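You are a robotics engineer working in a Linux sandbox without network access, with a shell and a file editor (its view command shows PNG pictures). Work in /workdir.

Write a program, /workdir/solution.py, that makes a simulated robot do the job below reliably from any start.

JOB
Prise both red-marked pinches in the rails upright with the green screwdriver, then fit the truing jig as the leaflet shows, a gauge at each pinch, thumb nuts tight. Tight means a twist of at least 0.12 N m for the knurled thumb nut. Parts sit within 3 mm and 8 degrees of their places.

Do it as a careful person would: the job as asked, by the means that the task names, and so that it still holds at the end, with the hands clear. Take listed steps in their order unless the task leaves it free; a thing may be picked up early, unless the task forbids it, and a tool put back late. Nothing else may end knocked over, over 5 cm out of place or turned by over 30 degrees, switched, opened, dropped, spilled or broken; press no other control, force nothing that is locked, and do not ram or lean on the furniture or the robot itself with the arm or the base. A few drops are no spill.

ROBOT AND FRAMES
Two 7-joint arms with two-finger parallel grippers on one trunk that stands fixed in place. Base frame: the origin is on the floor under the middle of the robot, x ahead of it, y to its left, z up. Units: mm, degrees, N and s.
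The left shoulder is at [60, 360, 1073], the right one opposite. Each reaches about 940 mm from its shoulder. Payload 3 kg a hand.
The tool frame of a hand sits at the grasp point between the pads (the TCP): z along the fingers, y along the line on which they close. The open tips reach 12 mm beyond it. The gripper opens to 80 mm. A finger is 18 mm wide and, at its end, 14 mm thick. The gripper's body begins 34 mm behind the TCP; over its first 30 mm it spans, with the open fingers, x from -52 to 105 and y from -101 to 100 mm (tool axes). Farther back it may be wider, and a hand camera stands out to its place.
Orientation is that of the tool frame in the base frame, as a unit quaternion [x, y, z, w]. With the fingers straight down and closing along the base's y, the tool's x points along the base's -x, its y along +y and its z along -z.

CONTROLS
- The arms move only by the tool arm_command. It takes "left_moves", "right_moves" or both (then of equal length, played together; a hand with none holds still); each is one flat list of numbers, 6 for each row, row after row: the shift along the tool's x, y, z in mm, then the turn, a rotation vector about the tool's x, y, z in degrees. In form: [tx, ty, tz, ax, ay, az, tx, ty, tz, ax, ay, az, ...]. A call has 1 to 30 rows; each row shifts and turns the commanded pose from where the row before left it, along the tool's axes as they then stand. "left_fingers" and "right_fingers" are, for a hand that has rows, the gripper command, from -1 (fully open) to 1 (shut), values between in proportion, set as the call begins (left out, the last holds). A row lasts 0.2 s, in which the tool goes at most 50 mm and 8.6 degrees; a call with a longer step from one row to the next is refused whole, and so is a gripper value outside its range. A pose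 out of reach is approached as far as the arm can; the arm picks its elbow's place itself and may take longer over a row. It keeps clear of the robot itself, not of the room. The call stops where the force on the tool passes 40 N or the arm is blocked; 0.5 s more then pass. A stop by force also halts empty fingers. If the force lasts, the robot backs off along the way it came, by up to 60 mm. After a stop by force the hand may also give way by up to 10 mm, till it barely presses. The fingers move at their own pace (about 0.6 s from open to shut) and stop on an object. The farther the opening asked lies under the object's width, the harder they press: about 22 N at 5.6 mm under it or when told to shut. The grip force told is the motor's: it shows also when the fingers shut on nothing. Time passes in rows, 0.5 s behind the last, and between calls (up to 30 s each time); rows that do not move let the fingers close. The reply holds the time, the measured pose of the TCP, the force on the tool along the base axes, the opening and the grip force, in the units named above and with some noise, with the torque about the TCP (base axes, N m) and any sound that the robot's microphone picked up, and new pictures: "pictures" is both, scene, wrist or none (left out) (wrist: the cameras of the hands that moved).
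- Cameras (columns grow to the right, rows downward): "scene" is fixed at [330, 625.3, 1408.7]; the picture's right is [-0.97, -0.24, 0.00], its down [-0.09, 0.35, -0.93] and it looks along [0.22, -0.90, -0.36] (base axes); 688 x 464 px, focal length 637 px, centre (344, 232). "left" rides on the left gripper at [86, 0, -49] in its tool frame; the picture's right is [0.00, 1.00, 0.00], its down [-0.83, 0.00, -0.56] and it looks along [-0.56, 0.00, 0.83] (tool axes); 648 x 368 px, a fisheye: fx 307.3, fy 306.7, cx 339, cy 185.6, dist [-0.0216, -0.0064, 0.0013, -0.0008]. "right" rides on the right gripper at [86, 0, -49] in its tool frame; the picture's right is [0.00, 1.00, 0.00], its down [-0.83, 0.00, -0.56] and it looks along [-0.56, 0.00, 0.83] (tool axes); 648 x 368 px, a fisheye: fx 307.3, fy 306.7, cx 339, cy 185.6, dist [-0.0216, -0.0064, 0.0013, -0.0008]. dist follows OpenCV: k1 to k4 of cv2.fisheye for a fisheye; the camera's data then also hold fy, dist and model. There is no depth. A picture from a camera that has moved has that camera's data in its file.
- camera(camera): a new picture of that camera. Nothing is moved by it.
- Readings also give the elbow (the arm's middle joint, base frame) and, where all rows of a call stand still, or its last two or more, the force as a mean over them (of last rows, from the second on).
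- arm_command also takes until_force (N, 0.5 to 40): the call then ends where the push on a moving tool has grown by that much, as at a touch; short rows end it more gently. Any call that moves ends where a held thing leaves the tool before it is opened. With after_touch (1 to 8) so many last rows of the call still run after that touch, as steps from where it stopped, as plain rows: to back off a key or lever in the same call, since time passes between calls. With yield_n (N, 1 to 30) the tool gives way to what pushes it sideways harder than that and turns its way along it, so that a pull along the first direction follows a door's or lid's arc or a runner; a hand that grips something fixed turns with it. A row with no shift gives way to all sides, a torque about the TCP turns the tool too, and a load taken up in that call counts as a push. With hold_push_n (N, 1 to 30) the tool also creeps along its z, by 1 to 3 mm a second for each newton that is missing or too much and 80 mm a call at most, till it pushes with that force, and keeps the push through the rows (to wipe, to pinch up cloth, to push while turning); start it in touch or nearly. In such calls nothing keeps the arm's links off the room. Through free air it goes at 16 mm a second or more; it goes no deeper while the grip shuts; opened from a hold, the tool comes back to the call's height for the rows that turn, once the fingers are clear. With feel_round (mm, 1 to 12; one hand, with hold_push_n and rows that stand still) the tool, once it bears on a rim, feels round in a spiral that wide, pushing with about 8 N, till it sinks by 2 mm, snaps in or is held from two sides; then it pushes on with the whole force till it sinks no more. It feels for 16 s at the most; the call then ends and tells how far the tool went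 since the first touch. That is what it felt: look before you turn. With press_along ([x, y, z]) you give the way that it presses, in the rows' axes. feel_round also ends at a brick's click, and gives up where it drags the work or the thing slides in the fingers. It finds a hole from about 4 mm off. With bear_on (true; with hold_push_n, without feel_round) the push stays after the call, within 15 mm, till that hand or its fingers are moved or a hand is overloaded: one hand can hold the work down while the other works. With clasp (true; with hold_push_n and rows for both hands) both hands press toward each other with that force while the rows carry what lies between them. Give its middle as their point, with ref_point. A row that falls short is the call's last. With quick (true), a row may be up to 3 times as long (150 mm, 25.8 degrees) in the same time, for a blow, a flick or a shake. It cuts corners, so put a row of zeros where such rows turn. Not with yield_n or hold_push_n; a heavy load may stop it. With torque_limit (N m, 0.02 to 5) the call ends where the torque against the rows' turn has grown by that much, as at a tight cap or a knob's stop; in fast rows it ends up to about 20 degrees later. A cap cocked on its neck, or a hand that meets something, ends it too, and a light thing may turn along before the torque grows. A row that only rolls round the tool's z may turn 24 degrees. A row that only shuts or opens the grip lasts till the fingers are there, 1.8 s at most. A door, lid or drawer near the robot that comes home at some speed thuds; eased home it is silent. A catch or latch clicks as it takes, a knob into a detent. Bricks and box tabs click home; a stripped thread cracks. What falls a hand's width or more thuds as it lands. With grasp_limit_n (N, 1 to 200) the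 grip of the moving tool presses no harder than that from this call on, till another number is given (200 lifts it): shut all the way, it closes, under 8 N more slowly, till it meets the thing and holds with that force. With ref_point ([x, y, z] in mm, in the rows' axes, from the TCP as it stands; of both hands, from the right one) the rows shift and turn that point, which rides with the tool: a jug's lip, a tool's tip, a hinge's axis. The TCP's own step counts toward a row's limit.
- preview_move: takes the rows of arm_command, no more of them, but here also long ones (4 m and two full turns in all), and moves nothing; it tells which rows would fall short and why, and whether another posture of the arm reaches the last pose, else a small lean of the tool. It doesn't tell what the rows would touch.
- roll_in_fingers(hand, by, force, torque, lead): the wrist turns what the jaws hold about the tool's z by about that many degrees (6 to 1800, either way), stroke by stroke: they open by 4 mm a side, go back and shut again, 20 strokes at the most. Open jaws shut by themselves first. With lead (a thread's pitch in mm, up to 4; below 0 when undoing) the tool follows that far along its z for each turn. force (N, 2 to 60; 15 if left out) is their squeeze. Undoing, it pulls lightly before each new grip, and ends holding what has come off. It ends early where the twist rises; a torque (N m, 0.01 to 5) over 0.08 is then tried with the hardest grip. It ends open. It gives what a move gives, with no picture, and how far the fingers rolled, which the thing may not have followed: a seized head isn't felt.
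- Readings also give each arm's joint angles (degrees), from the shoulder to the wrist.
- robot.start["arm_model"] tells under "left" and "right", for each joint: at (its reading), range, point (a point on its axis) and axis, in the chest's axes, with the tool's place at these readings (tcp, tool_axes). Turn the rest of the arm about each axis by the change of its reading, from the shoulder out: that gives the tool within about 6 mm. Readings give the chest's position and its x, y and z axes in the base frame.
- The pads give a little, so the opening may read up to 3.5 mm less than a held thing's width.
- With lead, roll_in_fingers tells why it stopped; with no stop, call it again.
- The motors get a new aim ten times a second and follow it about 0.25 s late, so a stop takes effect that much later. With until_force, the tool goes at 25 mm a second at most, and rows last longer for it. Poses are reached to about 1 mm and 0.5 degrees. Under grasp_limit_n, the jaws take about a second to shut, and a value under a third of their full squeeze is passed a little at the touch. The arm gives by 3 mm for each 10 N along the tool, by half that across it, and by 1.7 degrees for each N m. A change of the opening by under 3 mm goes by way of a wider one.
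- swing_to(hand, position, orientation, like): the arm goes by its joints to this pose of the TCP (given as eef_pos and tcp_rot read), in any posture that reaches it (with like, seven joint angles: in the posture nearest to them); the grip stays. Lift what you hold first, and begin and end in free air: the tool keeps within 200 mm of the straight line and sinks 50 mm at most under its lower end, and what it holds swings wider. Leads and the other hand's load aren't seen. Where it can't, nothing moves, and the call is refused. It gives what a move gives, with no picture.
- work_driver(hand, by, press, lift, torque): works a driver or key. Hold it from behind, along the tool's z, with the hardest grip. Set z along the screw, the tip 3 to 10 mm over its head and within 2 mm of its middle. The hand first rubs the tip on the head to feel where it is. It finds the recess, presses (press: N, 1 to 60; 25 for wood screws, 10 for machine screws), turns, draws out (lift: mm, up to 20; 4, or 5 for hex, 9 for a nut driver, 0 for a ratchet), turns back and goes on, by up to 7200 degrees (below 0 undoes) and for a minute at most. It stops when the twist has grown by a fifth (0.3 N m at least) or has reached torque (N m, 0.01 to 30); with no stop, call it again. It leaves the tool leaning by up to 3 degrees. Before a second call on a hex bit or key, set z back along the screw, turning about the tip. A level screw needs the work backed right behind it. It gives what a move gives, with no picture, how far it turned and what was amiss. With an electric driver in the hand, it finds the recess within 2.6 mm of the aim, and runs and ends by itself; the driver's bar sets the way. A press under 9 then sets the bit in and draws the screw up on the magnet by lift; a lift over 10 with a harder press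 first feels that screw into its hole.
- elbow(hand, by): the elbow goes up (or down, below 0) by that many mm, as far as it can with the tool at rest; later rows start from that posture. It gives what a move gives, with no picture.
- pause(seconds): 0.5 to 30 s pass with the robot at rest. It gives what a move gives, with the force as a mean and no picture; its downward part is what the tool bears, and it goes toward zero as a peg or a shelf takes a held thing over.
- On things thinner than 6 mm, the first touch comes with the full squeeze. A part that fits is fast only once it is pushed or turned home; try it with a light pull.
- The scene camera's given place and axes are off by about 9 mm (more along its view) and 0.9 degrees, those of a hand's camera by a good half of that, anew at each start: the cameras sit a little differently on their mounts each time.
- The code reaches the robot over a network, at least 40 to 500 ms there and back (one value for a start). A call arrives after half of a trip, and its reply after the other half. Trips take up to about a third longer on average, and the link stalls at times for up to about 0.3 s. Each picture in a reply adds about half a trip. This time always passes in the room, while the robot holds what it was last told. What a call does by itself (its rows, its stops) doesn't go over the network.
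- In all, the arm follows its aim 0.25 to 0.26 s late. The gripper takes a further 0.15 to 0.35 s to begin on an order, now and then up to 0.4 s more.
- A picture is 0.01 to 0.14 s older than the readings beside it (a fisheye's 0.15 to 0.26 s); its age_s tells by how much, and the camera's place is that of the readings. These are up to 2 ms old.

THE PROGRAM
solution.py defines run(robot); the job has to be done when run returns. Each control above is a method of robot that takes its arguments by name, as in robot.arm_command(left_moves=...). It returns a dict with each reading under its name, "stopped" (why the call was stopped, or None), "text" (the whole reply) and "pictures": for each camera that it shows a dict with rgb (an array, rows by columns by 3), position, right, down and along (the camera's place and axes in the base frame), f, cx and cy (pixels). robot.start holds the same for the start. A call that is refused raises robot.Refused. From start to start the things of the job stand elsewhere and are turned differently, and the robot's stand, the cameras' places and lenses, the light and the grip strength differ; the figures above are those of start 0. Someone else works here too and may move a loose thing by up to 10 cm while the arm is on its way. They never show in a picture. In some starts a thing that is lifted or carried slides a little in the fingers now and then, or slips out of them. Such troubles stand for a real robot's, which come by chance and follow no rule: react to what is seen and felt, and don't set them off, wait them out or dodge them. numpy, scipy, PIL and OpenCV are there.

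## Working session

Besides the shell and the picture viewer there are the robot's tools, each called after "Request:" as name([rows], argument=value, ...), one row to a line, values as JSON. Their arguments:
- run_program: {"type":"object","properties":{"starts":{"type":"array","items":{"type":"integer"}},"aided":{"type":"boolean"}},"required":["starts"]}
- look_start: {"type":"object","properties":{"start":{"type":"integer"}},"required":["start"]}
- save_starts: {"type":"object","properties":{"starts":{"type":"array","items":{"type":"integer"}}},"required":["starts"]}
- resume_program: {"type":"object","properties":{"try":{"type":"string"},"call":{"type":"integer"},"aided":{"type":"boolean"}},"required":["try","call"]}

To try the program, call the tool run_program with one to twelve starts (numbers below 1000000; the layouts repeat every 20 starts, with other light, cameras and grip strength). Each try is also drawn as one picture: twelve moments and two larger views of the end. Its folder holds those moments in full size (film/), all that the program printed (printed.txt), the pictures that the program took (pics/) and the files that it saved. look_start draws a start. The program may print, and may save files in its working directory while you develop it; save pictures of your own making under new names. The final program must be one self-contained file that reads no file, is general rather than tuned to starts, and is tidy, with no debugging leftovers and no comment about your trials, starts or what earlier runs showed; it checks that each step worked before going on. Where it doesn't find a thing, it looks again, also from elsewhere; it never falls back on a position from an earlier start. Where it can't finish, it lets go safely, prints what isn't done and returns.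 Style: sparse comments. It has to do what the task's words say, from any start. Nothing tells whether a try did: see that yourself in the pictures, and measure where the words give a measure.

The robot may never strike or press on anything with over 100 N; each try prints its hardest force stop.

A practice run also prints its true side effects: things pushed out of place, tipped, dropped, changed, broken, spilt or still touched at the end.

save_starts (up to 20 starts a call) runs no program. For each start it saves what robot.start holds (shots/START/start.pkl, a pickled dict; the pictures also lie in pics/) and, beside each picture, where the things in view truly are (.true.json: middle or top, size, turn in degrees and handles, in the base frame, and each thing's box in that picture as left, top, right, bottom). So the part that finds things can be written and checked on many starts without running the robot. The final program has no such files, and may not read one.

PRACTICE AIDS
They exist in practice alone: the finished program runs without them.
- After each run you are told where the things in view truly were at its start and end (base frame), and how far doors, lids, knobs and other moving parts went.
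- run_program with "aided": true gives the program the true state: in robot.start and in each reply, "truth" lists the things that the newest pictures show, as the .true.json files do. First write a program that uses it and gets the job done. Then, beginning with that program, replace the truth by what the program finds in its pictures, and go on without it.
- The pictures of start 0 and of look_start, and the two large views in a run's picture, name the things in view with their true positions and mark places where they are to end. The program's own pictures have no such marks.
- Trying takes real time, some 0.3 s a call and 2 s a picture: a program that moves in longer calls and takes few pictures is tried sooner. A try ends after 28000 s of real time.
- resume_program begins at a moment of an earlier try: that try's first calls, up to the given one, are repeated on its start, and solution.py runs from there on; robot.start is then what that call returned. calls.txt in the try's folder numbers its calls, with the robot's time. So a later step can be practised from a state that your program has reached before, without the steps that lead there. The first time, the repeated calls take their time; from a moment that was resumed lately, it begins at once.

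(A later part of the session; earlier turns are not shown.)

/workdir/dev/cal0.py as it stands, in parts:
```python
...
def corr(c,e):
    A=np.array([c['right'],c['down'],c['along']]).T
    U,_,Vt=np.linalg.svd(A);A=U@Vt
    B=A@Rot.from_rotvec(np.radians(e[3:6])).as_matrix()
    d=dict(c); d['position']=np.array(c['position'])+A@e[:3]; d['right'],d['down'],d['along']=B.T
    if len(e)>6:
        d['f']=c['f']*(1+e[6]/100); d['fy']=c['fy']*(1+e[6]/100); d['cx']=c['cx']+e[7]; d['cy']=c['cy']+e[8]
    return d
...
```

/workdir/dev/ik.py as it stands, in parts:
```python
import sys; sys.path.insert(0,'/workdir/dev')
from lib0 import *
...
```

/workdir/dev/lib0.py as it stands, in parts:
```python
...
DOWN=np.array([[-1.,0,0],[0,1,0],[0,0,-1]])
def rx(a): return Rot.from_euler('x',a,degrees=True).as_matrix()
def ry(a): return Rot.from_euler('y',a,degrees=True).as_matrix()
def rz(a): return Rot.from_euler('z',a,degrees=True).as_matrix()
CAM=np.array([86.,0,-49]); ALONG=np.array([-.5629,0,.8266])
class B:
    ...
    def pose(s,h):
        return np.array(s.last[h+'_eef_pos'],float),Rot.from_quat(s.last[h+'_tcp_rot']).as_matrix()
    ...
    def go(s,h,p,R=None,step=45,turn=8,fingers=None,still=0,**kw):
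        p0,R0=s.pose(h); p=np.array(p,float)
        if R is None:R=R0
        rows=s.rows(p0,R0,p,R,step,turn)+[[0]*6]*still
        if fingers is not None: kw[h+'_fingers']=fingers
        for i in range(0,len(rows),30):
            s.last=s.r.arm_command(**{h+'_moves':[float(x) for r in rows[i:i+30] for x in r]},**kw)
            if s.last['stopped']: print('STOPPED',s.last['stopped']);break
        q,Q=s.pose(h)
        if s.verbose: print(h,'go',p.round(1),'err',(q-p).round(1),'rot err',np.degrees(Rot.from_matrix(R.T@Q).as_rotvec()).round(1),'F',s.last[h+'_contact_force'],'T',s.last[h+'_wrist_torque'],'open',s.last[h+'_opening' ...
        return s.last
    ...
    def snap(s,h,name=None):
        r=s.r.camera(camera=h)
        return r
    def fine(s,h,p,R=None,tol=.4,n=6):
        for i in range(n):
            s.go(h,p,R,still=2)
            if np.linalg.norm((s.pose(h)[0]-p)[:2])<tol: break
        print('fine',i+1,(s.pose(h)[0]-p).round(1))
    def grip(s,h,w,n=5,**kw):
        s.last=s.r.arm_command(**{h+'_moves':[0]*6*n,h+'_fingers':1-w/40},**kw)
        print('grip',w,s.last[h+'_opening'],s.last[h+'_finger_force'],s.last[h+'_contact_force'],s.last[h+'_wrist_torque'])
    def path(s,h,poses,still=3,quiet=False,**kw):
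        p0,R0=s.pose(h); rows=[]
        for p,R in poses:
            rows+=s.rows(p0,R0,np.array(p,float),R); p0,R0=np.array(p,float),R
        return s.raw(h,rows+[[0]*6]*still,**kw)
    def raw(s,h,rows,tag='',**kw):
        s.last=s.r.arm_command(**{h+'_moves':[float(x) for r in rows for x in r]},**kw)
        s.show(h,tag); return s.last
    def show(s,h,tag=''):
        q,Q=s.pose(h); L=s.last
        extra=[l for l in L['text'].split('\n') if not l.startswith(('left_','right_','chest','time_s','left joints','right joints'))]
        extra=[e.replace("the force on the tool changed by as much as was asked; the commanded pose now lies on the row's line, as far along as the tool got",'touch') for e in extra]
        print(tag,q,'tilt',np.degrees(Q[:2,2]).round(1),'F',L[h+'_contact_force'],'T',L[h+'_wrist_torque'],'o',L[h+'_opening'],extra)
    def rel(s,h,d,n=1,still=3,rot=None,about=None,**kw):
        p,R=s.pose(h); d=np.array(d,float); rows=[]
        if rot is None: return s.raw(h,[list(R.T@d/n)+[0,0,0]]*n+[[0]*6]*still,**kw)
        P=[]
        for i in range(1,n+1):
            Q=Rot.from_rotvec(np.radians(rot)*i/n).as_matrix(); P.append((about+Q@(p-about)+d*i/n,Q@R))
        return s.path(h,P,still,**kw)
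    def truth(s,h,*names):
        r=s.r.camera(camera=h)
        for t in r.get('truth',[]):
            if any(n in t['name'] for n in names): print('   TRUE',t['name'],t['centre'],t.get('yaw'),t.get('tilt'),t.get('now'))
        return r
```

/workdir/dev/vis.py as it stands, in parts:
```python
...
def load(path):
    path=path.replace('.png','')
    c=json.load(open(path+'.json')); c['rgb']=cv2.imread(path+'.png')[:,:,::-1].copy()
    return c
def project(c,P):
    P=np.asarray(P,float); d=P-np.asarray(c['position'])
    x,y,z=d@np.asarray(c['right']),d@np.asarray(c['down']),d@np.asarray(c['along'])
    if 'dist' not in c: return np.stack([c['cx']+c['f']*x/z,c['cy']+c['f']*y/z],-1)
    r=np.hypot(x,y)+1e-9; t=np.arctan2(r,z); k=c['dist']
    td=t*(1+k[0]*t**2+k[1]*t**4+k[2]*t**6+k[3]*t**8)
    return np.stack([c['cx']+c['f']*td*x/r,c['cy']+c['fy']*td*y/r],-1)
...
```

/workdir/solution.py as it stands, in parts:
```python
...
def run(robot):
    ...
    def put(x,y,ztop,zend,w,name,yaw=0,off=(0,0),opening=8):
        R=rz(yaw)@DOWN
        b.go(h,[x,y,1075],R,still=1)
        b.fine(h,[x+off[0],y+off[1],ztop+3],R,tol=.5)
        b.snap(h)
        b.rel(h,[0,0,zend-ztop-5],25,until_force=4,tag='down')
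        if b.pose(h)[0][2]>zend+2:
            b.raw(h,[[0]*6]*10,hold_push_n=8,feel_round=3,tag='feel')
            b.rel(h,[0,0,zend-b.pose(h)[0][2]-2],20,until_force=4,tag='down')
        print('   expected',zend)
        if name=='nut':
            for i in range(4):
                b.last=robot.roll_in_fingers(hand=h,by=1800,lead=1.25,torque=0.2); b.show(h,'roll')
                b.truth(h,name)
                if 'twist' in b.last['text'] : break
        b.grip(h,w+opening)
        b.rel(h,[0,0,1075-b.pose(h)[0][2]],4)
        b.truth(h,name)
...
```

View /workdir/start0/pics/000_scene.png

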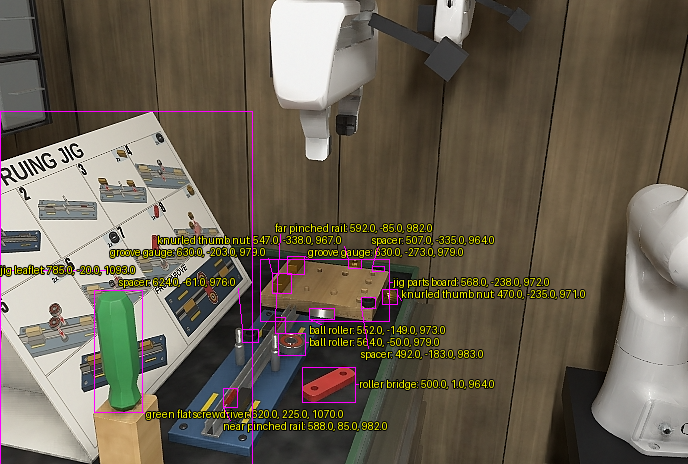

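```bash
cd /workdir; cut -c1-150 runs/010_start4/calls.txt | sed -n '50,100p'; python -c "
import pickle
M=pickle.load(open('shots/0/start.pkl','rb'))['arm_model']
for h in M: print(h,M[h])
"; cat shots/4/pics/000_scene.true.json | cut -c1-3000
```

```text
50 81.8 s arm_command
51 81.9 s camera
52 83.3 s arm_command
53 84.5 s arm_command
54 84.7 s camera
55 87.9 s arm_command
56 94.2 s arm_command
57 96.5 s arm_command
58 98.6 s arm_command
59 100.6 s arm_command
60 100.7 s camera
61 102.1 s arm_command
62 103.6 s arm_command
63 104.8 s arm_command
64 106.0 s arm_command
65 108.0 s arm_command
66 109.8 s arm_command
67 109.9 s camera
68 111.2 s arm_command
69 112.5 s arm_command
70 112.6 s camera
71 116.2 s arm_command
72 122.8 s arm_command
73 127.3 s arm_command
74 129.1 s arm_command
75 131.1 s arm_command
76 131.2 s camera
77 132.8 s arm_command
78 134.2 s arm_command
79 135.4 s arm_command
80 136.7 s arm_command
81 138.7 s arm_command
82 140.9 s arm_command
83 141.0 s camera
84 143.0 s arm_command
85 144.2 s arm_command
86 145.4 s arm_command
87 146.6 s arm_command
88 147.8 s arm_command
89 149.1 s arm_command
90 150.3 s arm_command
91 150.4 s camera
92 151.8 s arm_command
93 159.5 s arm_command
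94 160.6 s arm_command
95 162.8 s arm_command
96 164.8 s arm_command
97 164.9 s camera
98 167.2 s arm_command
99 168.6 s arm_command
100 169.8 s arm_command
left {'at': [25.21, -9.97, 6.75, 97.89, 1.17, 92.01, 31.89], 'range': [[-164.0, 164.0], [-99.0, 99.0], [-164.0, 164.0], [6.0, 174.0], [-164.0, 164.0], [-33.0, 179.0], [-209.0, 119.0]], 'point': [[60.0, 360.0, 0.0], [60.0, 360.0, 0.0], [10.5, 383.3, 311.2], [79.4, 340.2, 325.4], [401.8, 137.5, 421.3], [401.8, 137.5, 421.3], [476.5, 91.0, 314.3]], 'axis': [[0.0, 0.0, -1.0], [0.426, 0.9047, 0.0], [0.1567, -0.0738, -0.9849], [0.5277, 0.8492, 0.0203], [-0.8484, 0.5281, -0.0351], [0.5285, 0.849, 0.0], [-0.0001, 0.0001, 1.0]], 'slides': [False, False, False, False, False, False, False], 'tcp': [476.5, 90.9, 214.3], 'tool_axes': [[-1.0, 0.0003, -0.0001], [0.0003, 1.0, -0.0001], [0.0001, -0.0001, -1.0]]}
right {'at': [5.5, -33.02, -5.24, 116.34, -2.87, 96.58, 0.78], 'range': [[-164.0, 164.0], [-99.0, 99.0], [-164.0, 164.0], [6.0, 174.0], [-164.0, 164.0], [-33.0, 179.0], [-209.0, 119.0]], 'point': [[60.0, -360.0, 0.0], [60.0, -360.0, 0.0], [-111.4, -376.5, 264.9], [-42.1, -377.4, 309.7], [329.9, -376.5, 435.5], [329.9, -376.5, 435.5], [417.9, -375.3, 328.5]], 'axis': [[0.0, 0.0, 1.0], [-0.0959, 0.9954, 0.0], [-0.5425, -0.0523, 0.8384], [-0.0192, 0.9986, 0.0498], [0.9933, 0.0134, 0.1144], [-0.0135, 0.9999, 0.0001], [-0.0002, 0.0001, -1.0]], 'slides': [False, False, False, False, False, False, False], 'tcp': [417.9, -375.3, 228.5], 'tool_axes': [[-1.0, 0.0002, 0.0002], [0.0002, 1.0, 0.0001], [-0.0002, 0.0001, -1.0]]}
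{"time_s": 0.0, "things": [{"name": "groove gauge", "centre": [564.0, -209.0, 979.0], "size": [40.0, 16.0, 27.0], "yaw": -89.0, "tilt": 0, "foot_top_z": [966.0, 993.0], "box": [308, 224, 325, 241]}, {"name": "groove gauge", "centre": [565.0, -279.0, 979.0], "size": [40.0, 16.0, 27.0], "yaw": -89.0, "tilt": 0, "foot_top_z": [966.0, 993.0], "box": [323, 210, 339, 226]}, {"name": "spacer", "centre": [580.0, -322.0, 964.0], "size": [20.0, 20.0, 8.0], "yaw": 76.0, "tilt": 180, "foot_top_z": [960.0, 968.0]}, {"name": "spacer", "centre": [667.0, -292.0, 964.0], "size": [20.0, 20.0, 8.0], "yaw": -103.0, "tilt": 0, "foot_top_z": [960.0, 968.0], "box": [279, 216, 289, 224]}, {"name": "ball roller", "centre": [426.0, 125.0, 965.0], "size": [35.0, 35.0, 11.0], "yaw": -116.0, "tilt": 0, "foot_top_z": [960.0, 971.0], "box": [303, 353, 333, 378]}, {"name": "ball roller", "centre": [448.0, -14.0, 965.0], "size": [35.0, 35.0, 11.0], "yaw": 51.0, "tilt": 0, "foot_top_z": [960.0, 971.0], "box": [329, 298, 354, 317]}, {"name": "spacer", "centre": [475.0, -96.0, 964.0], "size": [20.0, 20.0, 8.0], "yaw": -53.0, "tilt": 0, "foot_top_z": [960.0, 968.0], "box": [337, 275, 350, 285]}, {"name": "spacer", "centre": [415.0, -117.0, 964.0], "size": [20.0, 20.0, 8.0], "yaw": 116.0, "tilt": 0, "foot_top_z": [960.0, 968.0], "box": [379, 275, 392, 285]}, {"name": "roller bridge", "centre": [463.0, 219.0, 964.0], "size": [24.0, 72.0, 9.0], "yaw": 161.0, "tilt": 0, "foot_top_z": [960.0, 969.0], "box": [222, 385, 281, 430]}, {"name": "knurled thumb nut", "centre": [566.0, -135.0, 979.0], "size": [22.0, 22.0, 15.0], "yaw": -166.0, "tilt": 0, "foot_top_z": [972.0, 987.0], "box": [291, 246, 305, 258]}, {"name": "knurled thumb nut", "centre": [525.0, -280.0, 986.0], "size": [22.0, 22.0, 15.0], "yaw": -89.0, "tilt":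 0, "foot_top_z": [979.0, 994.0], "box": [346, 214, 358, 226]}, {"name": "green flat screwdriver", "centre": [570.0, 225.0, 1070.0], "size": [205.0, 28.0, 28.0], "yaw": 47.0, "tilt": 90, "foot_top_z": [968.0, 1173.0], "box": [127, 214, 166, 313]}, {"name": "near pinched rail", "centre": [538.0, 85.0, 982.0], "moves": "turns", "axis": [0.0, 1.0, 0.0], "pivot": [536.0, 85.0, 975.0], "now": 18.0, "shut_open": [-2.0, 24.0], "box": [241, 311, 254, 325]}, {"name": "jig parts board", "centre": [503.0, -245.0, 972.0], "size": [136.0, 170.0, 25.0], "yaw": -89.0, "tilt": 0, "foot_top_z": [960.0, 985.0], "box": [297, 214, 415, 265]}, {"name": "far pinched rail", "centre": [542.0, -85.0, 982.0], "moves": "turns", "axis": [0.0, -1.0, 0.0], "pivot": [544.0, -85.0, 975.0], "now": 18.0, "shut_open": [-2.0, 24.0]}, {"name": "jig leaflet", "centre": [732.0, -29.0, 1093.0], "size": [420.0, 193.0, 265.0], "yaw": -91.0, "tilt": 0, "foot_top_z": [960.0, 1225.0], "box": [0, 80, 287, 360]}]}
```

```bash
cd /workdir; cat dev/lib0.py > solution.py; cat >> solution.py <<'E'
def run(robot):
    b=B(robot)
    x0,y0=540,0
    b.last=robot.pause(seconds=.5)
    def pick(h,x,y,z,yaw,w):
        R=rz(yaw)@DOWN
        b.go(h,[x,y,1060],R,still=1,fingers=1-(w+8)/40)
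        b.fine(h,[x,y,z+15],R,tol=.7)
        b.go(h,[x,y,z],R,still=2)
        b.grip(h,0); p=b.pose(h)[0]
        b.rel(h,[0,0,80],3,tag='lift')
        b.snap(h)
        return p[2]
    def put(h,x,y,ztop,zend,w,name,yaw=0,off=(0,0),opening=8):
        R=rz(yaw)@DOWN
        if b.last[h+'_opening']<3: print('LOST'); return
        b.go(h,[x,y,1075],R,still=1)
        b.fine(h,[x+off[0],y+off[1],ztop+3],R,tol=.5)
        b.snap(h)
        b.rel(h,[0,0,zend-ztop-5],25,until_force=4,tag='down')
        if b.pose(h)[0][2]>zend+2 and name!='nut':
            b.raw(h,[[0]*6]*10,hold_push_n=8,feel_round=3,tag='feel')
            b.rel(h,[0,0,zend-b.pose(h)[0][2]-2],20,until_force=4,tag='down')
        print('   expected',zend)
        if name=='nut':
            b.truth(h,name)
            if off[0]: b.raw(h,[[0]*6]*10,hold_push_n=8,feel_round=2,tag='feel'); b.truth(h,name)
            for i in range(4):
                b.last=robot.roll_in_fingers(hand=h,by=1800,lead=1.25,torque=0.2); b.show(h,'roll')
                b.truth(h,name)
                if 'twist' in b.last['text'] : break
        b.grip(h,w+opening)
        b.rel(h,[0,0,1075-b.pose(h)[0][2]],4)
        b.truth(h,name)
    h='right'
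    z=pick(h,426,125,973,0,35); put(h,x0+23,y0,z-960+1019,z-960+980,35,'roller')
    z=pick(h,667,-292,973,150,20); put(h,x0-23,y0,z-960+1019,z-960+991,20,'spacer',off=(3,0))
    z=pick(h,580,-322,973,90,20); put(h,x0+23,y0,z-960+1019,z-960+991,20,'spacer')
    b.go(h,[450,-400,1200],DOWN)
    h='left'
    b.go(h,[400,219,1300],rz(-109)@DOWN);
    z=pick(h,463,219,973,-109,24); put(h,x0,y0,z-960+1019,z-960+999,24,'bridge',yaw=0)
    b.go(h,[380,100,1250]); b.go(h,[380,420,1300])
    h='right'
    z=pick(h,566,-135,987,90,22); put(h,x0-23,y0,z-972+1019,z-972+1008,22,'nut',yaw=0)
    z=pick(h,525,-280,994,0,22); put(h,x0+23,y0,z-979+1019,z-979+1008,22,'nut',yaw=0,off=(2,0))
E
```

```text
(no output)
```

Request:
resume_program(try="010_start4", call=83, aided=true)

```text
start 4: the program ran to its end; ended at 499 s after 112 calls; force stops 14, the hardest at 50 N; side effects: none; picture: runs/011_start4/film.png
truly, at the start (base frame, mm): groove gauge middle [564.0, -209.0, 979.0], turned -89.0 degrees; groove gauge middle [565.0, -279.0, 979.0], turned -89.0 degrees; spacer middle [580.0, -322.0, 964.0], turned 76.0 degrees; spacer middle [667.0, -292.0, 964.0], turned -103.0 degrees; ball roller middle [426.0, 125.0, 965.0], turned -116.0 degrees; ball roller middle [448.0, -14.0, 965.0], turned 51.0 degrees; spacer middle [475.0, -96.0, 964.0], turned -53.0 degrees; spacer middle [415.0, -117.0, 964.0], turned 116.0 degrees; roller bridge middle [463.0, 219.0, 964.0], turned 161.0 degrees; knurled thumb nut middle [566.0, -135.0, 979.0], turned -166.0 degrees; knurled thumb nut middle [525.0, -280.0, 986.0], turned -89.0 degrees; green flat screwdriver middle [570.0, 225.0, 1070.0], turned 47.0 degrees; near pinched rail middle [538.0, 85.0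, 982.0], turned to 18.0 degrees (shut -2.0, open 24.0); jig parts board middle [503.0, -245.0, 972.0], turned -89.0 degrees; far pinched rail middle [542.0, -85.0, 982.0], turned to 18.0 degrees (shut -2.0, open 24.0); jig leaflet middle [732.0, -29.0, 1093.0], turned -91.0 degrees
truly, at the end (base frame, mm): groove gauge middle [540.0, 43.0, 989.0], turned -90.0 degrees; groove gauge middle [565.0, -279.0, 979.0], turned -89.0 degrees; spacer middle [563.0, 0.0, 984.0], turned -11.0 degrees; spacer middle [667.0, -292.0, 964.0], turned -103.0 degrees; ball roller middle [525.0, -24.0, 996.0], turned -131.0 degrees; ball roller middle [517.0, 0.0, 985.0], turned 16.0 degrees; spacer middle [563.0, 0.0, 976.0], turned -54.0 degrees; spacer middle [517.0, 0.0, 976.0], turned 111.0 degrees; roller bridge middle [463.0, 219.0, 964.0], turned 161.0 degrees; knurled thumb nut middle [568.0, -135.0, 979.0], turned -165.0 degrees; knurled thumb nut middle [563.0, 0.0, 1016.0], turned -89.0 degrees; far pinched rail middle [542.0, -85.0, 982.0], turned to 18.0 degrees (shut -2.0, open 24.0); near pinched rail middle [538.0, 85.0, 982.0], turned to 18.0 degrees (shut -2.0, open 24.0); jig leaflet middle [734.0, -35.0, 1093.0], turned -87.0 degrees; top tool cabinet drawer middle [521.0, -20.0, 872.0], slid to 0.0 (shut 0.0, open 375.0); green flat screwdriver middle [570.0, 225.0, 1070.0], turned 47.0 degrees
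truly, parts that move: near pinched rail turns from -2 (shut) to 24 (open) degrees: 18 at the start, 18 to 18 on the way, 18 at the end; far pinched rail turns from -2 (shut) to 24 (open) degrees: 18 at the start, 18 to 18 on the way, 18 at the end; vice jaw slides from 0 (shut) to 80 (open) mm: 0 at the start, 0 to 0 on the way, 0 at the end; vice screw bar turns from 0 (shut) to 200 (open) degrees: 0 at the start, 0 to 0 on the way, 0 at the end; top tool cabinet drawer slides from 0 (shut) to 375 (open) mm: 0 at the start, 0 to 0 on the way, 0 at the end; second tool cabinet drawer slides from 0 (shut) to 375 (open) mm: 0 at the start, 0 to 0 on the way, 0 at the end; third tool cabinet drawer slides from 0 (shut) to 375 (open) mm: 0 at the start, 0 to 0 on the way, 0 at the end
  1075.4] tilt [ 0.3 -0.3] F [0.1, 0.1, 0.1] T [0.01, -0.01, 0.0] o 29.8 ['stops so far: 14, the hardest at 50 N']
   TRUE knurled thumb nut [568.0, -135.0, 979.0] -165.0 0 None
   TRUE knurled thumb nut [526.0, -280.0, 986.0] -89.0 0 None
fine 2 [0.5 0.2 0.5]
grip 0 21.2 44.2 [0.7, -0.4, 0.0] [0.0, 0.02, -0.04]
lift [ 526.2 -280.1 1073.8] tilt [-0.   0.2] F [0.4, -0.5, -0.8] T [0.02, -0.03, 0.02] o 21.2 ['stops so far: 14, the hardest at 50 N']
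fine 2 [ 0.2 -0.  -0.4]
down [ 565.    -0.2 1034.7] tilt [-0.5  0.1] F [0.0, 0.3, -0.1] T [-0.01, 0.0, 0.0] o 21.2 ['stops so far: 14, the hardest at 50 N', 'stopped in row 7 (right hand): touch']
   expected 1022.8
   TRUE knurled thumb nut [568.0, -135.0, 979.0] -165.0 0 None
   TRUE knurled thumb nut [566.0, 0.0, 1027.0] -89.0 0 None
feel [ 562.1    0.1 1031. ] tilt [-0.3  0.2] F [0.7, 0.2, 1.1] T [0.0, -0.08, 0.03] o 21.2 ['the right tool went since the first touch: [-3.2, 0.1, -3.8]', 'stops so far: 14, the hardest at 50 N', 'stopped in row 10 (right hand): it sank and bears again, or is held from two sides; the commanded pose is now the measured one']
   TRUE knurled thumb nut [568.0, -135.0, 979.0] -165.0 0 None
   TRUE knurled thumb nut [563.0, 0.0, 1024.0] -89.0 0 None
roll [ 562.8    0.1 1028.1] tilt [0.5 0.4] F [1.0, 0.1, -0.3] T [-0.02, 0.01, -0.01] o 34.4 ['stops so far: 14, the hardest at 50 N', 'fingers rolled: 960.0', 'strokes: 6']
   TRUE knurled thumb nut [568.0, -135.0, 979.0] -165.0 0 None
   TRUE knurled thumb nut [563.0, 0.0, 1020.0] 32.0 0 None
roll [ 562.7    0.5 1025.9] tilt [ 0.8 -0.6] F [-0.5, -0.1, -0.6] T [0.03, 0.01, 0.02] o 34.2 ['stops so far: 14, the hardest at 50 N', 'fingers rolled: 900.0', 'strokes: 6']
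   TRUE knurled thumb nut [568.0, -135.0, 979.0] -165.0 0 None
   TRUE knurled thumb nut [563.0, 0.0, 1017.0] -137.0 0 None
roll [ 562.9    0.  1024.2] tilt [ 0.2 -0.2] F [-0.2, 0.2, -0.1] T [0.01, 0.0, 0.0] o 33.1 ['stops so far: 14, the hardest at 50 N', 'fingers rolled: 555.0', 'strokes: 6', 'stopped: the twist at the wrist rose to the torque asked for']
   TRUE knurled thumb nut [568.0, -135.0, 979.0] -165.0 0 None
   TRUE knurled thumb nut [563.0, 0.0, 1016.0] -89.0 0 None
grip 30 29.8 0.1 [0.0, 0.4, 0.2] [0.0, 0.02, 0.03]
 [ 561.6    0.2 1075.6] tilt [ 0.2 -0.2] F [-0.3, -0.3, -0.2] T [0.02, -0.03, -0.01] o 29.8 ['stops so far: 14, the hardest at 50 N']
   TRUE knurled thumb nut [568.0, -135.0, 979.0] -165.0 0 None
   TRUE knurled thumb nut [563.0, 0.0, 1016.0] -89.0 0 None
```

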